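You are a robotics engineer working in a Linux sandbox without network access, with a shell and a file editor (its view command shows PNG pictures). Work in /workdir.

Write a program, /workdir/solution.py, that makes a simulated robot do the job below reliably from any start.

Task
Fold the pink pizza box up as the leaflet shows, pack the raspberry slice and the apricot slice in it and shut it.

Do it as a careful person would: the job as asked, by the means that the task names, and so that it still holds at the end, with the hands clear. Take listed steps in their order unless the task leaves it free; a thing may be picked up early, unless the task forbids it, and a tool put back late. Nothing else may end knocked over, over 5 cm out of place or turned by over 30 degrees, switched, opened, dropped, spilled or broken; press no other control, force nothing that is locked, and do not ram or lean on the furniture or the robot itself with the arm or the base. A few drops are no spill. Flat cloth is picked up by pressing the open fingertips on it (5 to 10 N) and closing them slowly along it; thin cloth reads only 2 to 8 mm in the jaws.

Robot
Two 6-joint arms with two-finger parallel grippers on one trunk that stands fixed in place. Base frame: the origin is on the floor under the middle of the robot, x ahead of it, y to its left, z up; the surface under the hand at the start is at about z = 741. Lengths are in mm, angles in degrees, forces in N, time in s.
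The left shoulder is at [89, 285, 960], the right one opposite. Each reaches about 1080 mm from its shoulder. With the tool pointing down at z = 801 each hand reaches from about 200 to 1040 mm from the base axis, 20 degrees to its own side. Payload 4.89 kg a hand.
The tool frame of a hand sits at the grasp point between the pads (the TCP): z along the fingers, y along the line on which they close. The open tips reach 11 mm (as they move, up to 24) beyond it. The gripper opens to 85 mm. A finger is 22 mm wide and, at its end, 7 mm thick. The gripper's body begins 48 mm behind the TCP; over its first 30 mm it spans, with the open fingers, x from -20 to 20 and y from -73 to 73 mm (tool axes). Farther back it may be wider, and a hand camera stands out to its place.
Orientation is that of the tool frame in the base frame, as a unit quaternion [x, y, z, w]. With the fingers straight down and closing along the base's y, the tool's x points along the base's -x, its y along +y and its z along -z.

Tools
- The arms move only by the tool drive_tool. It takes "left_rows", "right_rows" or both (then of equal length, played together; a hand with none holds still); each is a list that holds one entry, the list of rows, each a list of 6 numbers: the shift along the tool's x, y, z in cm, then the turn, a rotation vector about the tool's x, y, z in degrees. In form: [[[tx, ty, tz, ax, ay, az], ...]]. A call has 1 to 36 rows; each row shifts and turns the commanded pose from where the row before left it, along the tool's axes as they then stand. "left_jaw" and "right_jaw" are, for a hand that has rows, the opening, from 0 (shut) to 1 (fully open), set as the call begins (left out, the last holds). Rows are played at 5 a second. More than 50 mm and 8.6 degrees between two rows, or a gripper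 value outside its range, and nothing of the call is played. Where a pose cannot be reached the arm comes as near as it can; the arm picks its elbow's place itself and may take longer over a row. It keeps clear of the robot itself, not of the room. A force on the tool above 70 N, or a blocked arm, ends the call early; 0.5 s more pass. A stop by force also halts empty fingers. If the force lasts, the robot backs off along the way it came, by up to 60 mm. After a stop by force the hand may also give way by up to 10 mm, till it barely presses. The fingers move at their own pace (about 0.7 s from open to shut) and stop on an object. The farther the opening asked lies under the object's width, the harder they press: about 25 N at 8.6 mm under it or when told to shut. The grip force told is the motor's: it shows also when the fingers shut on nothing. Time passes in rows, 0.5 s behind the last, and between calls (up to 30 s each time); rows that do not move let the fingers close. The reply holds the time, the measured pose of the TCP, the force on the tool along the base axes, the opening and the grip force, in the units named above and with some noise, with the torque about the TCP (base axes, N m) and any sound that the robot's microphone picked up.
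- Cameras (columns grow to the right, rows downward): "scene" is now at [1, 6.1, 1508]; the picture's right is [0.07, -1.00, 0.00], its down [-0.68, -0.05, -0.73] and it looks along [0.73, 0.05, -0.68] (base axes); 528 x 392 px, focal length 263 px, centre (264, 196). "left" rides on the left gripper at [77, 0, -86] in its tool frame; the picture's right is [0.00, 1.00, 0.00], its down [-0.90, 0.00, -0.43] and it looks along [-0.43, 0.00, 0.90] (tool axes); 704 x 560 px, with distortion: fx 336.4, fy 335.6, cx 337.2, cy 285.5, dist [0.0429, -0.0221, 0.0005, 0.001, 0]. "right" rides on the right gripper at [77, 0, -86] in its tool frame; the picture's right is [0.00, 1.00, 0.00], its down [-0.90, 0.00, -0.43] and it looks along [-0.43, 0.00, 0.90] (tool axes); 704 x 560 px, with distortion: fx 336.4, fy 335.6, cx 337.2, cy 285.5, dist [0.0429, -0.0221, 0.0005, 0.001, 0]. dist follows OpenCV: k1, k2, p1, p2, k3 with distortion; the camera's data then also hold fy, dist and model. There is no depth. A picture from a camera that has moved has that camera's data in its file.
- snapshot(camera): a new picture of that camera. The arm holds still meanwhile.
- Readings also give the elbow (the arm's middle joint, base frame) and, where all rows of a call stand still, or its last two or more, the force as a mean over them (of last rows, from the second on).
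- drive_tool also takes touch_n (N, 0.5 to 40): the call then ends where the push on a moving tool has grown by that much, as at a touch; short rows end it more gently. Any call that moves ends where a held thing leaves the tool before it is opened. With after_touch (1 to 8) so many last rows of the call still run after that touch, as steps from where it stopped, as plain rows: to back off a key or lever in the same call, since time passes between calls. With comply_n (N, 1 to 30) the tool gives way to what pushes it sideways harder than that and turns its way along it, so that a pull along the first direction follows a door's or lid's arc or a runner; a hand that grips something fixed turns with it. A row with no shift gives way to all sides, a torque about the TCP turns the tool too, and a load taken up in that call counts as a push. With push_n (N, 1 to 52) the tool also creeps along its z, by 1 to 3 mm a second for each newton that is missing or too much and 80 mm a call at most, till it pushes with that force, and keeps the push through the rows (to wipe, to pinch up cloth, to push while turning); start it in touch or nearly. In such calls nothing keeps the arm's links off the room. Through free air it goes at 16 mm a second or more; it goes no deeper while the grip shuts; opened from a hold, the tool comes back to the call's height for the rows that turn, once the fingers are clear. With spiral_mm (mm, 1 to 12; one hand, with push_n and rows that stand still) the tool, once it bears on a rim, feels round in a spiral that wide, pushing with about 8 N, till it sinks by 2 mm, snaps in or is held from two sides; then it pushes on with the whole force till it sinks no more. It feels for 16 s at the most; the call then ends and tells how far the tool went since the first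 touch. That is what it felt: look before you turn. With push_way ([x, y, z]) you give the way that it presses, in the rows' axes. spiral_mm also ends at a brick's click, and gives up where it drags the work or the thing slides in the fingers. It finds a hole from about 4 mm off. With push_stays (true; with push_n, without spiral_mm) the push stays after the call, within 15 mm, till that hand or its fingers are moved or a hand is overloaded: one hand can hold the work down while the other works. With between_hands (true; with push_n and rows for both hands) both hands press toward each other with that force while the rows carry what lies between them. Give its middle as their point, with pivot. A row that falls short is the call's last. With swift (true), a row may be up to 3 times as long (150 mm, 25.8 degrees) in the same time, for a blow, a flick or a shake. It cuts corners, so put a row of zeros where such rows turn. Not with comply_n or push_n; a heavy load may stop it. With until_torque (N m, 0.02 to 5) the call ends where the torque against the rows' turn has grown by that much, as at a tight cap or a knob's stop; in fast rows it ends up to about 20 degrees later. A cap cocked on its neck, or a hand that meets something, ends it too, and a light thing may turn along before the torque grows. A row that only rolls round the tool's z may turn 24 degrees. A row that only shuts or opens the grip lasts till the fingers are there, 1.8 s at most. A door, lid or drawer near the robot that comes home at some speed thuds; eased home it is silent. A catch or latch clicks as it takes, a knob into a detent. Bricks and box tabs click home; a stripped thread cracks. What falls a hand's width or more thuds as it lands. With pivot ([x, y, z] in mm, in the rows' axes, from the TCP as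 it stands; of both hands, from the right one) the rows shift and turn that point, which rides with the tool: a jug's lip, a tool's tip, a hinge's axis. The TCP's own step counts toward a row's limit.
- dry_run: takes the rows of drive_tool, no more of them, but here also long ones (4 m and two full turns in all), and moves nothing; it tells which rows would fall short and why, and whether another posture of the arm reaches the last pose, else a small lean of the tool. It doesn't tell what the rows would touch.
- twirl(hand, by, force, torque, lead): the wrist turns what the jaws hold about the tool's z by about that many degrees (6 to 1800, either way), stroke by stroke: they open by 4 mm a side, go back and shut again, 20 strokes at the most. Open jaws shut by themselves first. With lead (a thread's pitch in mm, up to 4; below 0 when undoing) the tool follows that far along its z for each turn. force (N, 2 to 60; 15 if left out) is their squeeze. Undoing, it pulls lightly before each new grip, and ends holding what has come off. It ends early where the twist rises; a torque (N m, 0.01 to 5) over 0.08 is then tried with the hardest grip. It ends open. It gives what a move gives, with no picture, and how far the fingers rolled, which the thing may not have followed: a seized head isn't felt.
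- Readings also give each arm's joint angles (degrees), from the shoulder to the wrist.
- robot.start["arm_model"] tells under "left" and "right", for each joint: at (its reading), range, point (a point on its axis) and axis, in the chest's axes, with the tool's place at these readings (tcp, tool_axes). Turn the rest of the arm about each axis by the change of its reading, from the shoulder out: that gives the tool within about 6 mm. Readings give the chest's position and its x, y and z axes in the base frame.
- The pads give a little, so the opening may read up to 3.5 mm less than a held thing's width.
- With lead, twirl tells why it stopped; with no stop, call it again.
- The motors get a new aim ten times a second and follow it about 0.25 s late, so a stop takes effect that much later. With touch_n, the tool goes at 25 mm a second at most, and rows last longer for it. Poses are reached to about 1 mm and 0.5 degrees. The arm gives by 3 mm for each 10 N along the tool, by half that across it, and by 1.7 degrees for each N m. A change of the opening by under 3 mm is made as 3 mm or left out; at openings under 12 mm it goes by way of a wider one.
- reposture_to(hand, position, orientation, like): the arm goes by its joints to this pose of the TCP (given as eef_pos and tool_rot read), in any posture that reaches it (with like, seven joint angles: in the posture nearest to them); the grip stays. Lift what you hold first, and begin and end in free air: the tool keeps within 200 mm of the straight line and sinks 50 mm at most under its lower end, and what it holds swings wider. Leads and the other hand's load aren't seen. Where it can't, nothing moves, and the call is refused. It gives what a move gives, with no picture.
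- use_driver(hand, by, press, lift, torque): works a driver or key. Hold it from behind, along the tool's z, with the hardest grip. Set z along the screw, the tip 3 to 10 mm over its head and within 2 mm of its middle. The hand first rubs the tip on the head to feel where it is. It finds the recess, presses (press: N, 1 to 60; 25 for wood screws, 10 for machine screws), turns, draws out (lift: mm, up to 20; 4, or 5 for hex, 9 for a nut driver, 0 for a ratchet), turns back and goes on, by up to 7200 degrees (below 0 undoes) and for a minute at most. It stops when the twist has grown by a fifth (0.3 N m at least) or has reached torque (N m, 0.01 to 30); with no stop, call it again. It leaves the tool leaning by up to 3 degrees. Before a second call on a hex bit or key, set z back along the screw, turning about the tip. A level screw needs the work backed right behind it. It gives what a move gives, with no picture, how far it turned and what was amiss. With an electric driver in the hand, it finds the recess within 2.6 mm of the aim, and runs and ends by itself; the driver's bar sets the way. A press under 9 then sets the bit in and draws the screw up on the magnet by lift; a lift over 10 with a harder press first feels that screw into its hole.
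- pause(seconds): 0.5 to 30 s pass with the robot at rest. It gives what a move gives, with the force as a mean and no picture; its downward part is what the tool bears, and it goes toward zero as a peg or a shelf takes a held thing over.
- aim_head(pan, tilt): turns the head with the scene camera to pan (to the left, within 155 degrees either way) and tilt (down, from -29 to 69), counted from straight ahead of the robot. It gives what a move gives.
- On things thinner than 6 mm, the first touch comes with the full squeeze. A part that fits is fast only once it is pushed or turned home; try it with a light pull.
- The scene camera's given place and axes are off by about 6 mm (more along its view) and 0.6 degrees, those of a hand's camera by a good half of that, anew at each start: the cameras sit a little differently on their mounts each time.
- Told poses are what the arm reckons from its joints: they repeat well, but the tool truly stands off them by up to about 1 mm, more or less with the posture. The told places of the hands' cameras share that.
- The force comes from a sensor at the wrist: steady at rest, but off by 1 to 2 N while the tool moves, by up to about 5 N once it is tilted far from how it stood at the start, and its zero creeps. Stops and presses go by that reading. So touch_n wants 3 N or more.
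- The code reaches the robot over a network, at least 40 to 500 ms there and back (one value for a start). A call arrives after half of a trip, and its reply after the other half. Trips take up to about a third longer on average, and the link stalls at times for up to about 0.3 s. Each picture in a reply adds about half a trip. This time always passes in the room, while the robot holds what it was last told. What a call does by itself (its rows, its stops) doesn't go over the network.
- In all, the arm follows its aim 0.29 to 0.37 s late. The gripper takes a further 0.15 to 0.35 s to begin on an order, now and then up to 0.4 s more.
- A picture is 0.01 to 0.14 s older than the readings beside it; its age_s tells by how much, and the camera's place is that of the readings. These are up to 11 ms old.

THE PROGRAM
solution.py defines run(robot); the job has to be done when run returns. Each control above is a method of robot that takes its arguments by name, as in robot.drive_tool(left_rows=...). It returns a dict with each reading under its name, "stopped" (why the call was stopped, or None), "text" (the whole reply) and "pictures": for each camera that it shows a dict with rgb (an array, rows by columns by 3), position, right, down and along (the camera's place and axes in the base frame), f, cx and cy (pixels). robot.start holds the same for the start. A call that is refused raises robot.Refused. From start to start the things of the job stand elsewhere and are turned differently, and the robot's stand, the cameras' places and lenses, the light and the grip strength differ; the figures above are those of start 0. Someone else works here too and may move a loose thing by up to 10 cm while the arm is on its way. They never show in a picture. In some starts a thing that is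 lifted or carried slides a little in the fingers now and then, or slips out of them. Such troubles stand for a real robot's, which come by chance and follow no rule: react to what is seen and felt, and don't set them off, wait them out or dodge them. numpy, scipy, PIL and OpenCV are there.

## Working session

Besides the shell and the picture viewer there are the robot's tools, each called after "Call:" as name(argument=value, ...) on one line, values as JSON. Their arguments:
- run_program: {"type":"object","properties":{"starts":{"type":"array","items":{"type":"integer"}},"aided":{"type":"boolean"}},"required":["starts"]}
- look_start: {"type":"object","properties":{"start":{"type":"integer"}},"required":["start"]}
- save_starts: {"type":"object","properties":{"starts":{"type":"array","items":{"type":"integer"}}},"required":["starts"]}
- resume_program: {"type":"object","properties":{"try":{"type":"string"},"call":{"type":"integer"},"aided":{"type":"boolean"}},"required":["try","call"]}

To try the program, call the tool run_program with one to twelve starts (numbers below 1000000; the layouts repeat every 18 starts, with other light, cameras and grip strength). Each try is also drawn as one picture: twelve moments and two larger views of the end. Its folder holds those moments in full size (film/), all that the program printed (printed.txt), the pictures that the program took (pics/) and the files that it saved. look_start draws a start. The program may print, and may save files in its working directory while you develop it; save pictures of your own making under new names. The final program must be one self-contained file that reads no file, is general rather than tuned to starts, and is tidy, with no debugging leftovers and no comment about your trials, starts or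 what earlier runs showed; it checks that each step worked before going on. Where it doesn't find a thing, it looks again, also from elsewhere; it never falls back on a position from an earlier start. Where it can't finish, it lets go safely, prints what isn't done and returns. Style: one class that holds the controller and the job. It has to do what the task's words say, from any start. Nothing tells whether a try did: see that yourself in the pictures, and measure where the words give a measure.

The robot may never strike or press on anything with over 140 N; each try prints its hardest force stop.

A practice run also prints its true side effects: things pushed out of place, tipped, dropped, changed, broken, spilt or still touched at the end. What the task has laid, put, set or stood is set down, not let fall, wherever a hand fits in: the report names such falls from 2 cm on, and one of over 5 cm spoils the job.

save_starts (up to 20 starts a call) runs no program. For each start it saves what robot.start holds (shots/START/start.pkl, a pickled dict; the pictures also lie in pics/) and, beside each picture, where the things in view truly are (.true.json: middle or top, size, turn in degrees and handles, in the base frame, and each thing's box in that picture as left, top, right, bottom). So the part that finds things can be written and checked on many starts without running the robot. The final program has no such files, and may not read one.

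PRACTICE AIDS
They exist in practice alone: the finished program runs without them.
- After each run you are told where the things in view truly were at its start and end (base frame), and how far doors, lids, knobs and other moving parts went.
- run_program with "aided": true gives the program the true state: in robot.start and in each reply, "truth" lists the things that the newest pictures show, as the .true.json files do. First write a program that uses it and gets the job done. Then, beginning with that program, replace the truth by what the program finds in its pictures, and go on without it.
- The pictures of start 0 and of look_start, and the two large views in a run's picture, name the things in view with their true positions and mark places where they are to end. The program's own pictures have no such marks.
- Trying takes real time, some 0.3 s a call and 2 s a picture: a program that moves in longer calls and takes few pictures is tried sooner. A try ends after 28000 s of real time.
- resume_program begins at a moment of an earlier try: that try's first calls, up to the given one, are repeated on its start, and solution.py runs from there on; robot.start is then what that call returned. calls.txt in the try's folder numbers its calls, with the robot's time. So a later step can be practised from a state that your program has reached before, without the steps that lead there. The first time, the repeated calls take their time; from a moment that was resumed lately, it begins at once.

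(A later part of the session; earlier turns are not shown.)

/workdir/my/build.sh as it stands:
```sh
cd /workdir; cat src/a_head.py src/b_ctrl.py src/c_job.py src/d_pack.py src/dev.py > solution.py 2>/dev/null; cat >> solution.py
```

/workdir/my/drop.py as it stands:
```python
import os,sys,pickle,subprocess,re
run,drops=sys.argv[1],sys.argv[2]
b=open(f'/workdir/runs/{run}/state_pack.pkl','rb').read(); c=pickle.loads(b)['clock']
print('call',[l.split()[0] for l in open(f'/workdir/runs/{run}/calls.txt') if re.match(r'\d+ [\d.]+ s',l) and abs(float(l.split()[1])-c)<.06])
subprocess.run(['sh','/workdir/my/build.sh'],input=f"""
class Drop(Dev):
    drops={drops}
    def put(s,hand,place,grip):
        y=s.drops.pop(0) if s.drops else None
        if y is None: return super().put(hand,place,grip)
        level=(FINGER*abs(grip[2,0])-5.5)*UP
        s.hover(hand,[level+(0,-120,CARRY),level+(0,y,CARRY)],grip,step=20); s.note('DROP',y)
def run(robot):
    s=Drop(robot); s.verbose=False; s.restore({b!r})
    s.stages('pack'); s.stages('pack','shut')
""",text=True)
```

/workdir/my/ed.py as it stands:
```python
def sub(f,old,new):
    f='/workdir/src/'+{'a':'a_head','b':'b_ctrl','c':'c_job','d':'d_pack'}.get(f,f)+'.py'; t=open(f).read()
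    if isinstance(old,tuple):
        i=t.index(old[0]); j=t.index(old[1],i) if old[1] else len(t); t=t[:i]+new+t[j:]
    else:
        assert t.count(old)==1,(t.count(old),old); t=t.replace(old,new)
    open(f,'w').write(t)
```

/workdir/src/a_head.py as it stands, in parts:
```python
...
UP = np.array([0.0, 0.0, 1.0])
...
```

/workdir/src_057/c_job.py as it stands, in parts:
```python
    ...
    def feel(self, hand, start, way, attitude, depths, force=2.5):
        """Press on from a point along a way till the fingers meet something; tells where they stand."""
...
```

```bash
cd /workdir && cat src/c_job.py
```

```text
    def survey(self):
        """Find the blank exactly and true up the left and head cameras; gives a picture of the table."""
        stations = [((-10, 110, 200), tool(-90)), ((-10, 55, 200), tool()), ((-10, 0, 200), tool(90)),
                    ((0, -30, 110), tool(0, 25, 180)), ((0, 170, 110), tool())]
        self.park("right")
        self.park("left")
        for _ in range(3):
            view = self.find_blank()
            seeming = self.box
            self.box = search_box(self.picture_from("left", *stations[0]), self.mount["left"], self.box,
                                  self.angles, 112, range(-8, 9, 2))
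            found = self.calibrate("left", stations, (30, 30, 10, 10))
            self.park("left")
            if found:
                place, axes = camera_pose(view, np.zeros(6))
                squint = np.degrees(np.cross(*unit([seeming[:3] - place, self.box[:3] - place]) @ axes))
                mount, _, _, share = fit_box([view], [*squint, 0, 0, 0], self.box, self.angles, (), [0.1] * 4,
                                             2 * MOUNT_SPREAD, (20, 10, 5))
                self.note("scene", share, mount)
                if share > 0.7:
                    self.mount["scene"] = mount
                    return view
        raise RuntimeError("the flat box could not be measured")

    def locate(self, hand, view, loose=(), otherwise=()):
        """Find the box anew in a picture, with its loose creases; it may have slid or been moved.

        Otherwise lists further sets of angles at which the creases may stand.
        """
        def best_fit(guess):
            fits = [fit_box([view], self.mount[hand], guess, {**self.angles, **shape}, loose)[1:]
                    for shape in ({}, *otherwise)]
            return max(fits, key=lambda fit: fit[2] + 0.02 * (fit is fits[0]))

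        pose, angles, share = best_fit(self.box)
        if share < 0.8:
            rough = search_box(view, self.mount[hand], self.box, self.angles, 120, range(-30, 31, 5))
            other = best_fit(rough)
            if other[2] > share + 0.05:
                pose, angles, share = other
        moved = pose - self.box
        if share > 0.6:
            self.box, self.angles = pose, angles
        self.note("look", hand, share, moved[[0, 1, 3]], [angles[name] for name in loose])
        return share > 0.6

    def look(self, hand, station, *loose, otherwise=(), attitude=tool()):
        """Locate the box from above, rising for a wider view if need be."""
        for height in (0, 60, 120):
            view = self.picture_from(hand, station + height * UP, attitude)
            if self.locate(hand, view, loose, otherwise):
                return view
        raise RuntimeError("the box was lost from sight")

    # ----- Making room -----

    def work_pose(self, view):
        """The pose of the blank that leaves room round it and that both arms reach best."""
        grid = self.table_grid()
        bare = (abs(view["red"]) < 0.08) & (abs(view["blue"]) < 0.13) & (view["light"] > -0.55)
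        free = sample(bare | view["pink"] & (view["light"] > -0.55), project(view, self.mount["scene"], grid))
        free = ndimage.binary_opening(ndimage.binary_closing(free > 0.5, iterations=2), iterations=6)
        labels, _ = ndimage.label(free)

        def lookup(image, points):
            return sample(image, (points - grid[0, 0])[..., 1::-1] / 4)

        free = labels == round(lookup(labels, self.box[None, :3])[0])
        room = 4 * (ndimage.distance_transform_edt(free) - ndimage.distance_transform_edt(~free))
        # Places round the box, each with the room that the fingers need there.
        needs = [(-120, 190, 25), (-83, 108, 35), (0, 285, 10), (71, 268, 10), (140, 190, 15), (-83, -69, 15),
                 (-40, -70, 20), (0, -70, 20), (40, -70, 20), (83, -70, 20), (83, 0, 20)]
        if not self.angles["front"]:
            needs += [(-132, 25, 25), (-83, -69, 35), (150, 110, 15), (150, -100, 15), (119, -117, 15),
                      (80, -156, 20), (40, -156, 25), (0, -170, 20), (-40, -156, 20), (-80, -156, 10),
                      (-119, -117, 10), (-150, -90, 0)]
        needs = np.array(needs)
        shifts = np.array([(x, y, 0) for x in range(-260, 101, 5) for y in range(-200, 261, 5)])
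        best = (-np.inf, self.box)
        for yaw in range(-45, 46, 3):
            pose = self.box + [0, 0, 0, yaw]

            def reach(hand, tip, attitude):
                return self.spare_reach(hand, placed(tip, pose) + shifts, turn(z=pose[3]) @ attitude)

            gap = (lookup(room, placed(needs * (1, 1, 0), pose) + shifts[:, None]) - needs[:, 2]).min(1)
            ear = np.maximum(reach("left", (128, -82, 65), tool(0, 15, -90)),
                             reach("right", (128, -82, 65), turn(y=-16) @ tool(0, 28, -90)))
            side, wing = (reach("left", tip, tool()) for tip in ((138, 25, 0), (126, 190, 0)))
            left = np.min([side, wing, ear], axis=0)
            right = reach("right", (0, 150, 8), turn(y=-25) @ tool(90, 35, -90))
            upright = reach("right", (0, -35, 15), tool())
            slanted = reach("right", (0, -35, 85), turn(y=-30) @ tool())
            score = (np.minimum(left, 35) + 3 * np.minimum(left, 15) + 3 * np.minimum(right, 15)
                     + 0.7 * np.minimum(upright, 20) + 5 * np.minimum(slanted, 20)
                     + 8 * np.minimum(gap, 5) + 0.4 * np.minimum(gap, 20)
                     - 0.03 * np.linalg.norm(shifts, axis=1) - 0.25 * abs(yaw))
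            if score.max() > best[0]:
                best = (score.max(), pose + [*shifts[score.argmax()], 0])
                self.plan = ([v[score.argmax()] for v in (left, right, upright, slanted)], gap[score.argmax()], room, needs)
        return best[1]

    def slide(self, view, handle):
        """Slide the box to its work pose, with the open fingertips pressed on a small flat panel."""
        goal = self.work_pose(view)
        self.note("goal", goal, self.plan[:2])
        for attempt in range(7):
            self.look("left", OVER_FLOOR)
            shift, yaw = turn(z=-self.box[3]) @ [*(goal - self.box)[:2], 0], goal[3] - self.box[3]
            if np.linalg.norm(shift) < 4 * attempt and abs(yaw) < 1.5 * attempt:
                return
            self.hover("left", [handle + 60 * UP, handle + 12 * UP], tool(), jaw=OPEN)
            self.box[2] += self.feel("left", handle + 8 * UP, -UP, tool(), range(7, 18, 2))[2] - CARD
            path = [(turn(z=part * yaw) @ handle + part * shift - 3.5 * UP, tool(part * yaw))
                    for part in np.linspace(0, 1.0, 3 + int(abs(yaw) / 2))]
            self.move("left", path[:1] + path, step=6, rest=1)
            self.rise("left", 60)
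        raise RuntimeError("the box could not be slid into reach")

    def make_room(self):
        """Bring the blank to where both hands can work on it, and true up the right camera."""
        self.slide(self.survey(), np.array([-101.0, 0, 0]))
        stations = [((-40, -150, 170), tool(-40, 10, 180)), ((-40, -130, 150), tool(0, 10, 180)),
                    ((0, -70, 130), tool(90, 20, -120))]
        for _ in range(3):
            self.hover("left", [(-10, 250, 200)], tool())
            if self.calibrate("right", stations, (1.2, 1.2, 0.7, 0.2)):
                return
            self.park("right")
            self.look("left", OVER_FLOOR)
        raise RuntimeError("the right camera did not find the box")

    # ----- Folding -----

    def stance(self, yaw=0.0, lean=0.0):
        """An attitude of the right hand for work on the front; it slants where the arm falls short."""
        return self.slant("right", ((0, -35, 85), tool()), ((0, -170, 60), tool()),
                          ((0, -87, 105), tool(0, 32, -90))) @ tool(yaw, lean, -90)

    def feel(self, hand, start, way, attitude, depths, force=2.5):
        """Press on from a point along a way till the fingers meet something; tells where they stand."""
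        self.move(hand, [start], attitude, rest=2)
        free = self.force(hand)
        for depth in depths:
            self.move(hand, [start + way * depth], attitude, step=2, rest=3)
            if (free - self.force(hand)) @ way > force:
                break
        self.note("feel", depth, self.waypoint(hand)[0] - start, self.force(hand) - free)
        return self.waypoint(hand)[0]

    def prise(self, name, length, yaw, opening=82):
        """Raise a flat panel by a pad's friction on its cut edge, so that it stays ajar."""
        _, crease, way, _ = PANELS[name]
        attitude = tool(yaw, np.degrees(4.5 / opening), np.degrees(np.arctan2(way[1], way[0])))
        to_pad = attitude[:, 1] * np.sign(attitude[:, 1] @ way) * opening / 2
        first = np.degrees(3 / length)
        for bite in (4.5, 4.5, 5.5, 3.5, 6.5, 4.5):
            beside = crease + way * (length + 6) - to_pad - HALF * UP
            over = beside + 70 * UP, self.reachable("left", beside + 70 * UP, attitude)
            self.hover("left", [over] * 4 + [(beside + z * UP, attitude) for z in (12, 5)], jaw=opening)
            beside[2] = table = self.feel("left", beside + 4 * UP, -UP, attitude, (6, 8, 10, 12))[2]
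            edge = self.feel("left", beside - 0.6 * UP, -way, attitude, (9, 10.5, 12, 13.5), 4.5)
            spring = 0
            if edge[2] < table + 1.5:  # or else the pad has ridden over the edge
                edge[2] = table - 0.3
                arc = [edge + way * (length * (cos(a) - 1) + HALF * sin(a) - bite - min(3.5, a / 4))
                       + UP * (length - 4) * sin(a)
                       for a in [0, 0, first, 2 * first, 3 * first, *np.arange(4 * first, 45, 5), 45]]
                self.move("left", arc, attitude, rest=2)
                loaded = self.force("left")
                self.move("left", [beside + UP * length * sin(45)], attitude, step=10, rest=2)
                spring = np.linalg.norm(loaded - self.force("left"))
            self.note("prise", name, spring, truth=True)
            self.rise("left", 60)
            if spring > 3:
                return
        raise RuntimeError(f"the {name} could not be lifted")

    def stand_up(self, hand, name, length, attitude):
        """Push a panel that is ajar upright with the side of the shut fingers."""
        _, crease, way, _ = PANELS[name]
        foot = crease + way * FINGER + UP * (dip(attitude) - HALF)
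        beside = foot + way * (length + 5)
        self.hover(hand, [beside + 60 * UP] * 4 + [beside + 10 * UP], attitude, jaw=0)
        arc = [foot + way * (length * cos(a) + HALF * sin(a) - 1)
               + UP * max(1.5, length * sin(a) - min(13, length / 4)) for a in [*range(15, 90, 10), 90]]
        self.move(hand, [beside + 1.5 * UP] + arc, attitude, step=15, rest=2)
        self.note("stand", name, self.force(hand), truth=True)

    def fold_up(self, name, length, end, upright, station, *loose):
        """Raise a side or a wing, and press it far over till it springs back to upright."""
        _, crease, way, _ = PANELS[name]

        def at(out, height):
            return crease + way * (out + FINGER) + UP * (height - HALF)

        arc = [at(length * cos(a) - 8, HALF + length * sin(a) - HALF * cos(a))
               for a in [*range(135, end, 6), end]]
        level = length * sin(130) - 0.7
        outside = self.slant("left", (at(length + 5, 0), tool()), (at(length + 5, 60), tool())) @ tool()
        self.prise(name, length, -90)
        self.stand_up("left", name, length, outside)
        for least in (upright, upright, upright - 1, upright - 2, upright - 4):
            self.move("left", [at(2, level), at(-0.3 * length, level)] + arc, tool(), step=8, rest=3)
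            self.note("over", name, self.force("left"), truth=True)
            self.move("left", [arc[1], at(-length / 2, length + 6), at(-length / 2, 70)], tool(), step=12)
            self.angles[name] = 82
            self.look("left", station, name, *loose)
            if self.angles[name] > least:
                return
            self.hover("left", [at(20, 70), at(20, level)], outside)
        raise RuntimeError(f"the {name} does not stay upright")

    def fold_sides(self):
        """Stand both sides up; their ears splay outward as they are pressed over."""
        self.hold_down("right", (0, -35, CARD), tool(90, 30, -90), OVER_FLOOR)
        for side in ("near", "far"):
            ears = {side + " back ear": -38, side + " front ear": -38}
            self.angles.update(ears)
            self.fold_up(side + " side", 39.5, 172, 90.5, OVER_FLOOR, *ears)

    def fold_ear(self, hand, name, attitude):
        """Swing an ear of a standing side round into the box, and well past its place."""
        signs = np.array([*np.sign(PANELS[name][1][:2]), 1])
        ends = [(signs * tip, attitude) for tip in ((128, 82, 65), (20, 60, 65))]
        attitude = self.slant(hand, *ends) @ attitude
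        height = CARD + 1.5 + dip(attitude)
        end, least = (170, 83) if "front" in name else (153, 68)
        for last in (end, end, end + 5):
            arc = []
            for a in [*range(0, last, 15), last]:
                offset = HALF + FINGER * abs(cos(a)) + 8 * abs(sin(a))
                arc.append((81.5 - 28 * sin(a) + offset * cos(a), 66 + 28 * cos(a) + offset * sin(a), height))
            self.hover(hand, signs * ([(128, 82, 65)] * 3 + [(128, 82, height + 2)]), attitude, jaw=0)
            self.move(hand, signs * arc, attitude, step=12, rest=3)
            self.note("ear", name, self.force(hand), truth=True)
            self.move(hand, signs * [(28, 56, height + 1), (20, 60, 65)], attitude, step=15)
            self.angles[name] = 82
            view = self.look(hand, OVER_FLOOR if hand == "left" else OVER_FRONT, *SIDES)
            self.angles[name] = gauge_ear(view, self.mount[hand], self.box, self.angles, name)
            self.note("gauge", self.angles[name])
            if self.angles[name] > least:
                return
        raise RuntimeError(f"the {name} does not stay in")

    def fold_ears(self):
        """Turn the back ears in with the left hand, the front ones with the right where it reaches."""
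        for side in ("far", "near"):
            self.fold_ear("left", side + " back ear", tool(0, 15, 90))
        self.let_go("right")
        attitude, steeper, ears = tool(0, 28, -90), tool(0, 15, -90), ["far front ear", "near front ear"]
        right, left = (self.reaches(hand, (133, -82, 65), turn(y=-20) @ lean)
                       for hand, lean in (("right", attitude), ("left", steeper)))
        if left and not right:
            self.hold_down("right", (-15, 10, CARD), tool(15, 42, -165), OVER_FLOOR, *SIDES)
            self.fold_ear("left", ears.pop(0), steeper)
            self.let_go("right")
            self.hover("right", [(-30, -60, 100)], self.reachable("right", (-30, -60, 100), attitude))
        self.hold_down("left", (0, 45, CARD), tool(-90, 30, 90), OVER_FRONT, *SIDES)
        for ear in ears:
            self.fold_ear("right", ear, attitude)
        self.let_go("left")

    def straighten_sides(self):
        """Nudge the sides in, so that their ears lie low enough for the front wall to close over them."""
        for sign in (1, -1):
            beside = np.array([sign * 112, 20, 28])
            attitude = self.slant("left", (beside + 45 * UP, tool())) @ tool()
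            self.hover("left", [beside + 45 * UP] * 3 + [beside], attitude, jaw=0)
            self.move("left", [(sign * (79 + FINGER), 20, 28)], tool(), step=6, rest=2)
            self.note("nudge", self.force("left"), truth=True)
            self.move("left", [beside, beside + 45 * UP], attitude, step=15)

    def swing(self, grip, hinge, lean, angle):
        """Pinch a standing panel with the left hand and carry it round a crease that runs along x.

        Gives the way that the hand went, or None if the card is no longer between its fingers.
        """
        attitude = tool(-90, lean, 90)
        grip, hinge = np.array(grip, float), np.array([0, hinge, HALF])
        arc = [(hinge + turn(x=a) @ (grip - hinge), turn(x=a) @ attitude) for a in range(0, angle + 1, 5)]
        self.hover("left", [grip - 55 * attitude[:, 2]] * 4 + [grip], attitude, jaw=30, step=25)
        self.move("left", [], jaw=0, rest=6)
        self.note("grip", self.width("left"), self.force("left"), self.reading["left_gripper_force"])
        held = self.holds("left") and self.move("left", arc, step=6, rest=2, carrying=True)
        self.note("swung", held, self.force("left"), self.width("left"), self.reading["stopped"], truth=True)
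        return arc if held and self.holds("left") else None

    def crease_front(self):
        """Tilt the box up from its pinned front panel, which leaves that panel ajar."""
        for _ in range(5):
            self.hold_down("right", (0, -85, CARD), tool(90, 35, -90), OVER_BACK, *SIDES)
            self.straighten_sides()
            self.hover("left", [(-90, 60, 110)], tool(-90, 35, 90))
            arc = self.swing((-81.5, 20, 20), -69, 35, 50)
            held = arc and self.move("left", arc[:4:-1], carrying=True)
            self.let_go("right")
            if held:
                self.move("left", arc[4::-1], rest=1)
            self.note("down", self.force("left"), truth=True)
            self.move("left", [], jaw=30, rest=6)
            self.rise("left", 70)
            self.look("left", OVER_FLOOR, "front", *SIDES, otherwise=[{"front": 20}])
            if self.angles["front"] > 12:
                return
        raise RuntimeError("the front wall does not stay ajar")

    def roll_front(self):
        """Bend the inner wall over the standing front wall as far as the floor lets it."""
        attitude = self.stance(90)
        self.stand_up("right", "front", 84, attitude)
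        arc = []
        for a in (15, 30, 45, 60, 75, 90, 105, 120, 130, 140, 150, 160):
            radius = np.interp(a, [85, 110, 150, 180], [27, 36, 36, 32])
            offset = HALF + FINGER * abs(cos(a))
            arc.append((0, -69 + 6 * sin(a / 2) + radius * sin(a) - offset * cos(a),
                        41.4 + 6 * cos(a / 2) + radius * cos(a) + offset * sin(a) + 7 * abs(attitude[2, 1])))
        self.move("right", arc, attitude, step=6, rest=2)
        self.note("roll", self.force("right"), truth=True)
        self.move("right", [(0, -35, 25), (0, -35, 85)], attitude, step=10)
        self.angles.update(front=52, top=57, inner=30)
        self.note("rolled", truth=True)

    def pinch_front(self):
        """Squeeze the inner wall against the front wall till its tabs reach their slots."""
        def astride(outer, height, lean, opening):
            attitude = self.stance(0, lean)
            return (0, outer, height + FINGER * abs(attitude[2, 0])) + opening / 2 * attitude[:, 1], attitude

        self.hover("right", [astride(-118, 85, 32, 68)] * 4, jaw=68)
        self.move("right", [astride(y, z, 32, 68) for y, z in ((-118, 25), (-100, 18))], step=20)
        self.move("right", [astride(y, z, 32, 68) for y, z in ((-86, 24), (-76, 31), (-69, 35))], step=5)
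        for opening in (52, 37):
            self.move("right", [astride(-69, 35, 32, opening)], jaw=opening, rest=4)
            self.note("close", self.force("right"), self.width("right"), truth=True)
        for a, radius, lean in ((10, 28, 22), (30, 29, 15), (48, 31, 8), (62, 32, 0)):
            opening = (6 + radius * cos(a) + HALF * sin(a)) / cos(lean)
            height = 39.4 - radius * sin(a) + HALF * cos(a) - opening * sin(lean)
            self.move("right", [astride(-69, height, lean, opening)], jaw=opening, step=4, rest=3)
            self.note("bend", a, self.force("right"), self.width("right"), truth=True)
        for rise in range(0, 19, 2):
            self.move("right", [astride(-69.4, 13 + rise, 0, max(self.width("right") - 8, 9))], jaw=0, rest=5)
            self.note("pinch", rise, self.waypoint("right")[0], self.force("right"), self.width("right"), self.reading["right_gripper_force"], self.force("left")[2], self.waypoint("left")[0][2], truth=True)
            if self.width("right") < 10.5:
                break
        home = self.width("right") < 10.5
        if home:
            # Pushed down, the pads slip and drag the inner wall's tabs into their slots.
            self.move("right", [astride(-71, 13 + rise, 0, 9)], rest=2)
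            self.note("centred", self.waypoint("right")[0], self.force("right"), self.width("right"), truth=True)
            self.move("right", [astride(-71, min(rise - 7, 1), 0, 9)], step=3, rest=3)
            self.note("seat", self.waypoint("right")[0], self.force("right"), self.width("right"), self.reading["text"].count("click"), truth=True)
            self.move("right", [self.waypoint("right")], step=5)
        else:
            self.move("right", [astride(-71, 18, 0, self.width("right"))], step=5)
        self.move("right", [], jaw=40, rest=6)
        self.note("opened", truth=True)
        self.rise("right", 85)
        return home

    def fold_front(self):
        """Fold the front wall double over the ears and press its tabs home."""
        self.hold_down("left", (0, 45, CARD), tool(-90, 30, 90), OVER_FRONT, "front", *SIDES)
        self.roll_front()
        for _ in range(4):
            if not self.pinch_front():
                continue
            attitude = self.stance()
            self.hover("right", [(0, -65, 85)] * 5 + [(0, -65, 50)], attitude, jaw=0)
            self.move("right", [(0, -65, 30 + dip(attitude))], attitude, step=3, rest=3)
            self.note("press", self.force("right"), "click" in self.reading["text"], truth=True)
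            self.move("right", [(0, -65, 70)], attitude, step=10)
            self.angles.update({"front": 89.5, "top": 85, "inner": 94, "near side": 89.5, "far side": 89.5,
                                "near front ear": 89.5, "far front ear": 89.5})
            self.look("right", OVER_FRONT, otherwise=[{"front": 50, "top": 46, "inner": 57}])
            if self.angles["front"] > 80:
                self.let_go("left")
                return
        raise RuntimeError("the front wall could not be locked")

    def crease_lid(self):
        """Crease the wings till they stand; the flap only half, so that it springs against the front."""
        attitude = tool(90, 35, -90)
        if not self.reaches("right", (0, 150, CARD), turn(y=-28) @ attitude):
            self.park("right")
            self.park("left")
            self.slide(self.picture("scene"), np.array([-90.0, 175, 0]))
        self.hover("left", [OVER_LID], tool())
        self.hold_down("right", (0, 150, CARD), attitude, OVER_LID, force=45, above=90)
        for name in ("near wing", "far wing"):
            self.fold_up(name, 31.5, 165, 88, OVER_LID)
        for _ in range(3):
            self.prise("flap", 31.2, 0, 60)
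            self.stand_up("left", "flap", 31.2, tool(-90))
            self.move("left", [(0, 285, 26), (0, 290, 60)], tool(-90), step=15)
            self.angles["flap"] = 45
            self.look("left", OVER_LID, "flap")
            if self.angles["flap"] > 28:
                break
        else:
            raise RuntimeError("the lid's flap could not be creased")
        self.let_go("right", 100)

    def raise_lid(self):
        """Crease the back wall's foot, which leaves the lid leaning back over the table."""
        self.hold_down("right", (0, -15, CARD), tool(90, 30, -90), OVER_LID, force=30, above=90)
        attitude = tool(-90, 30, 90)
        for _ in range(5):
            grip = folded("lid", np.array([-77, 175, 12]), self.angles)
            self.swing(grip, 69, 30 - self.angles["back"], 60 - int(self.angles["back"]))
            self.move("left", [], jaw=30, rest=6)
            self.hover("left", [(-77, 90, 150)], tool(-90))
            self.look("left", OVER_BACK, "back", otherwise=[{"back": 16}])
            if self.angles["back"] > 11.5:
                break
        else:
            raise RuntimeError("the lid could not be lifted")
        # The slanting fingers wedge in under the lid, stand the back wall up and push the lid past upright.
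        ramp = [(0, 78.5 + 169 * cos(a) - (28 + a / 5) * sin(30),
                 max(9, 169 * sin(a) - (28 + a / 5) * cos(30) - 5.5)) for a in range(15, 46, 5)]
        up, wall, over = ([on_lid(*place) + FINGER * np.array([0, cos(30), -sin(30)]) for place in places]
                          for places in (((60, 60, 100), (75, 75, 95)), ((84, 84, 40), (88, 88, -5)),
                                         ((90, 92, 92), (90, 105, 92), (90, 120, 92))))
        self.hover("left", [(0, 290, 150), (0, 280, 60)], attitude, jaw=0)
        self.move("left", [(0, 255, 9)] + ramp + up + wall, attitude, step=15, rest=1)
        self.note("wall", self.force("left"), truth=True)
        self.move("left", over, attitude, step=15, rest=2)
        self.note("ramp", self.force("left"), truth=True)
        self.move("left", (ramp[-3:] + up + over)[::-1] + [(0, 275, 100), (0, 290, 220)], attitude)
        self.look("left", OVER_BACK, "back", "lid", otherwise=[{"back": 43, "lid": 12}])
        if self.angles["back"] < 30:
            raise RuntimeError("the back wall does not stay raised")
        self.let_go("right")
```

```bash
cd /workdir; ls runs | tail -30; ls my
```

```text
051_start1017
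051_start117
051_start125
055_start2016
055_start2017
055_start2018
055_start2019
055_start2020
055_start2021
055_start2022
055_start2023
055_start2024
055_start2025
055_start2026
055_start2027
056_start2025
057_start2028
057_start2029
057_start2030
057_start2031
057_start2032
057_start2033
057_start2034
057_start2035
057_start2036
057_start2037
057_start2038
057_start2039
058_start2024
059_start2024
a.png
b.png
base.py
build.sh
drop.py
e.py
ed.py
exp.py
final.py
final_046.py
final_057.py
full.sh
l002.png
l005.png
l007.png
l009.png
last.sh
ld.py
log.sh
mock.py
ov.py
plan0.py
resume.py
sc0.png
sc1.png
sc2.png
sh.py
sheet.py
sm.py
sv.py
t1.py
t2.py
t3.py
t4.py
t5.py
t6.pkl
t6.py
t7.py
t8.py
t_flap.py
tr.py
v.py
```

```bash
cd /workdir/my && python3 - <<'E'
from ed import sub
sub('d','        top = self.feel(hand, top + 5 * UP','        self.feel(hand, top + 5 * UP')
E
cd /workdir; cat runs/059_start2024/log.txt | cut -c1-220 | head -60; python3 my/drop.py 055_start2024 "[-100,None,-42]"; python3 -c "import solution"
```

```text
== pack 604.7
613.5 v1 look right 0.98 [-0.9 0.15 0.25] [] | nS=88.6 fS=88.6 nB=83.9 fB=83.9 nF=89.5 front=89.2 top=86.9 inner=92.1 back=41.7 lid=11.1 flap=43.1 nW=89.6 fW=91
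613.5  slices  
616.6  slices [60.8 -355.9 19.3 2.5 1.2 -0.8] [4.4 -247.4 34.7 43.7 -22.2 -3.2]  
616.6  choice right 10  
622.9  close 0.66  
629.8 v4 look right 0.98 [0.25 -0.1 -0.1] []  
629.8  slices  
632.9  slices [61.4 -355.9 18.8 2.7 1 -0.8] [-22.7 -272.7 20.3 43 3.9 0.18]  
632.9  choice right 15  
640.7  close 0.95 [0.19 0.22 0.79] [-22.5 -272.5 21.1] [43 1.2 -0.4]  
644.9  down [0.49 -0.1 0.2]  
651.1  grip 32 32.4 1 [0.52 0.27 0.5]  
655.9  DROP -84  
661.7 v8 look right 0.98 [-0.2 0.11 0.03] []  
661.7  slices  
664.7  slices [61.4 -356.2 19.1 2.7 0.91 -0.9] [18.1 -99.7 11.5 -10.2 -11.1 -6.8]  
664.7  choice right 15  
670.5  close 0.37  
676.9 v11 look right 0.99 [0.02 0.14 -0] []  
676.9  slices  
680  slices [61.4 -356 19.1 2.6 1.1 -0.7] [18.2 -99.4 11 -9.9 -10.8 -7.1]  
680  choice right 15  
685.7  close 0.13  
692 v14 look right 0.99 [0.19 0.03 -0] []  
692  slices  
695.1  slices [61.7 -356.1 18.8 2.7 1 -0.6] [18.3 -99.7 11 -9.7 -10.7 -7.5]  
695.1  choice right 15  
700.8  close 0.12  
707.1 v17 look right 0.98 [-0.3 -0.1 -0] []  
707.1  slices  
710.2  slices [62 -356 18.9 2.7 0.96 -1] [18.4 -99.5 11 -10 -11 -7.5]  
710.2  choice right 15  
715.9  close 0.35  
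722.3 v20 look right 0.98 [0.11 -0 0.02] []  
722.3  slices  
725.3  slices [61.8 -356.4 19.1 2.7 1 -0.8] [18.3 -99.7 10.9 -9.5 -10.4 -6.9]  
725.3  choice right 15  
731  close 0.13  
737.4 v23 look right 0.98 [0.08 -0.1 -0] []  
737.4  slices  
740.5  slices [61.6 -356.1 19.2 2.6 1.2 -0.8] [18.2 -99.8 11 -10 -11 -7.3]  
740.5  choice right 15  
746.1  close 0.36  
752.5 v26 look right 0.98 [0.08 0.02 0.02] []  
752.5  slices  
755.6  slices [61.3 -356.2 18.8 2.7 1 -1] [17.9 -99.7 11 -10.2 -11.3 -6.9]  
755.6  choice right 15  
761.2  close 0.13  
767.6 v29 look right 0.98 [-0.3 -0.1 -0] []  
767.6  slices  
770.6  slices [61.9 -355.8 19 2.7 0.99 -0.9] [18.3 -99.3 11 -10 -10.9 -6.9]  
770.6  choice right 10  
776.3  close 0.25  
782.5 v32 look right 0.98 [0.15 -0 -0] []  
782.5  slices  
785.6  slices [61.7 -355.8 19.4 2.6 1.2 -0.6] [18.3 -99.1 10.9 -9.7 -10.5 -6.8]  
785.6  choice right 15  
791.3  close 0.13  
797.6 v35 look right 0.99 [0.12 0.12 0.05] []  
call ['262']
```

```bash
cd /workdir && cat > my/ends.py <<'E'
import sys,glob,cv2,numpy as np,os
run=sys.argv[1]; tiles=[]
for d in sorted(glob.glob(f'/workdir/runs/{run}_*')):
    row=[]
    for cam in ('right','left'):
        p=sorted(glob.glob(d+f'/pics/*_{cam}.png'))[-1]
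        im=cv2.resize(cv2.imread(p),(352,280),interpolation=cv2.INTER_AREA)
        cv2.putText(im,os.path.basename(d)[9:]+' '+os.path.basename(p)[:-4],(4,16),0,.5,(0,0,255),2); row.append(im)
    tiles.append(np.hstack(row))
while len(tiles)%3: tiles.append(tiles[0]*0)
cv2.imwrite('/workdir/my/a.png',np.vstack([np.hstack(tiles[i:i+3]) for i in range(0,len(tiles),3)]))
E
python3 my/ends.py 057; ls runs/057_start2028 runs/057_start2028/film
```

```text
runs/057_start2028:
calls.txt
film
film.png
pics
printed.txt
solution.py

runs/057_start2028/film:
00_0s.png
01_33s.png
02_61s.png
03_98s.png
04_144s.png
05_207s.png
06_258s.png
07_359s.png
08_495s.png
09_646s.png
10_717s.png
11_836s.png
```

View /workdir/my/a.png

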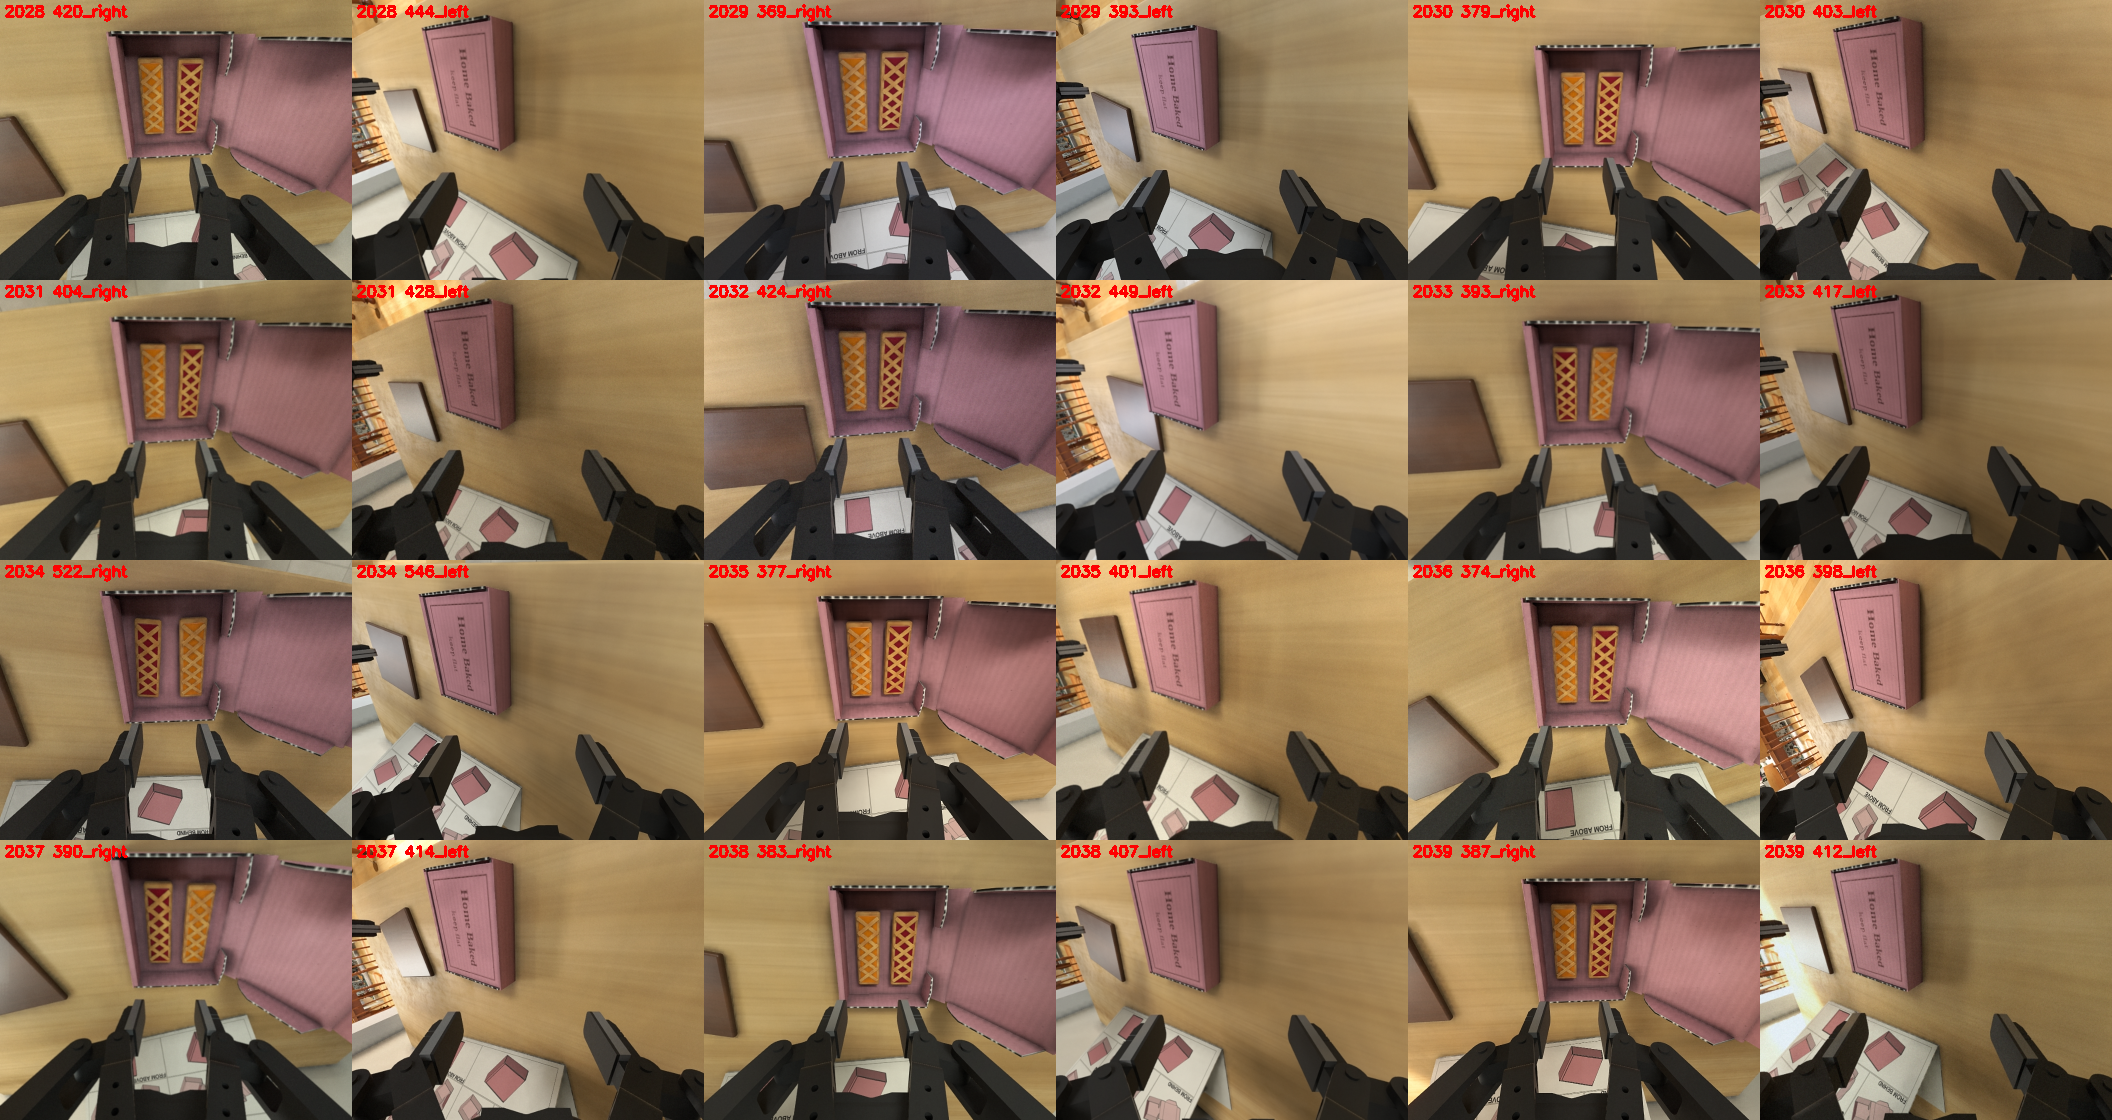

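Call:
resume_program(try="055_start2024", call=262, aided=true)

```text
start 2024: the program ran to its end; ended at 956 s after 209 calls; force stops 0; side effects: none; picture: runs/060_start2024/film.png
truly, at the start (base frame, mm): pink pizza box middle [793.0, 204.0, 750.0], turned 16.0 degrees; raspberry slice middle [714.0, -50.0, 769.0], turned -134.0 degrees; pink pizza box inside top [792.0, 206.0, 752.0], turned 16.0 degrees; apricot slice middle [801.0, -128.0, 769.0], turned 6.0 degrees; pink pizza box left back ear middle [672.0, 262.0, 750.0], turned to 0.0 degrees (shut 90.0, open 0.0); pink pizza box left lid wing middle [658.0, 348.0, 750.0], turned to 0.0 degrees (shut 90.0, open 0.0); pink pizza box left side middle [695.0, 177.0, 750.0], turned to 0.0 degrees (shut 90.0, open 0.0); pink pizza box lid middle [747.0, 370.0, 750.0], turned to 0.0 degrees (shut 90.0, open 0.0); pink pizza box back wall middle [769.0, 290.0, 750.0], turned to -0.0 degrees (shut 90.0, open 0.0); pink pizza box lid flap middle [726.0, 446.0, 750.0], turned to 0.0 degrees (shut 90.0, open 0.0); pink pizza box left front ear middle [720.0, 90.0, 750.0], turned to -0.0 degrees (shut 90.0, open 0.0); pink pizza box right lid wing middle [834.0, 397.0, 750.0], turned to 0.0 degrees (shut 90.0, open 0.0); pink pizza box right back ear middle [866.0, 316.0, 750.0], turned to 0.0 degrees (shut 90.0, open 0.0); pink pizza box front wall middle [817.0, 119.0, 750.0], turned to -0.0 degrees (shut 90.0, open 0.0); pink pizza box right side middle [890.0, 231.0, 750.0], turned to 0.0 degrees (shut 90.0, open 0.0); pink pizza box wall top middle [823.0, 97.0, 750.0], turned to 0.0 degrees (shut 90.0, open 0.0)
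truly, at the end (base frame, mm): pink pizza box middle [723.0, 221.0, 750.0], turned 3.0 degrees; pink pizza box wall top middle [726.0, 155.0, 790.0], turned to 86.9 degrees (shut 90.0, open 0.0); pink pizza box front wall middle [727.0, 152.0, 770.0], turned to 89.2 degrees (shut 90.0, open 0.0); pink pizza box lid flap middle [726.0, 163.0, 775.0], turned to 86.1 degrees (shut 90.0, open 0.0); pink pizza box inner wall middle [726.0, 159.0, 771.0], turned to 92.1 degrees (shut 90.0, open 0.0); pink pizza box left front ear middle [669.0, 152.0, 770.0], turned to 89.5 degrees (shut 90.0, open 0.0); pink pizza box back wall middle [719.0, 291.0, 770.0], turned to 86.7 degrees (shut 90.0, open 0.0); pink pizza box lid middle [722.0, 228.0, 790.0], turned to 93.0 degrees (shut 90.0, open 0.0); pink pizza box left back ear middle [660.0, 284.0, 770.0], turned to 89.3 degrees (shut 90.0, open 0.0); pink pizza box left lid wing middle [645.0, 221.0, 775.0], turned to 89.6 degrees (shut 90.0, open 0.0); pink pizza box right lid wing middle [799.0, 230.0, 775.0], turned to 90.2 degrees (shut 90.0, open 0.0); pink pizza box left side middle [641.0, 217.0, 770.0], turned to 88.9 degrees (shut 90.0, open 0.0); pink pizza box right side middle [804.0, 225.0, 770.0], turned to 88.9 degrees (shut 90.0, open 0.0); pastry board middle [799.0, -83.0, 755.0], turned -87.0 degrees; box leaflet middle [1060.0, 187.0, 882.0], turned -99.0 degrees; folded green t-shirt middle [828.0, 487.0, 473.0], turned -88.0 degrees
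truly, parts that move: pink pizza box left back ear turns from 90 (shut) to 0 (open) degrees: 0 at the start, 0 to 90.1 on the way, 89.3 at the end; pink pizza box left lid wing turns from 90 (shut) to 0 (open) degrees: 0 at the start, 0 to 89.6 on the way, 89.6 at the end; pink pizza box left side turns from 90 (shut) to 0 (open) degrees: 0 at the start, 0 to 88.9 on the way, 88.9 at the end; pink pizza box lid turns from 90 (shut) to 0 (open) degrees: 0 at the start, 0 to 93 on the way, 93 at the end; pink pizza box back wall turns from 90 (shut) to 0 (open) degrees: -0 at the start, -0 to 90.7 on the way, 86.7 at the end; pink pizza box lid flap turns from 90 (shut) to 0 (open) degrees: 0 at the start, 0 to 101.5 on the way, 86.1 at the end; pink pizza box left front ear turns from 90 (shut) to 0 (open) degrees: -0 at the start, -0 to 89.7 on the way, 89.5 at the end; pink pizza box right lid wing turns from 90 (shut) to 0 (open) degrees: 0 at the start, 0 to 91 on the way, 90.2 at the end
```

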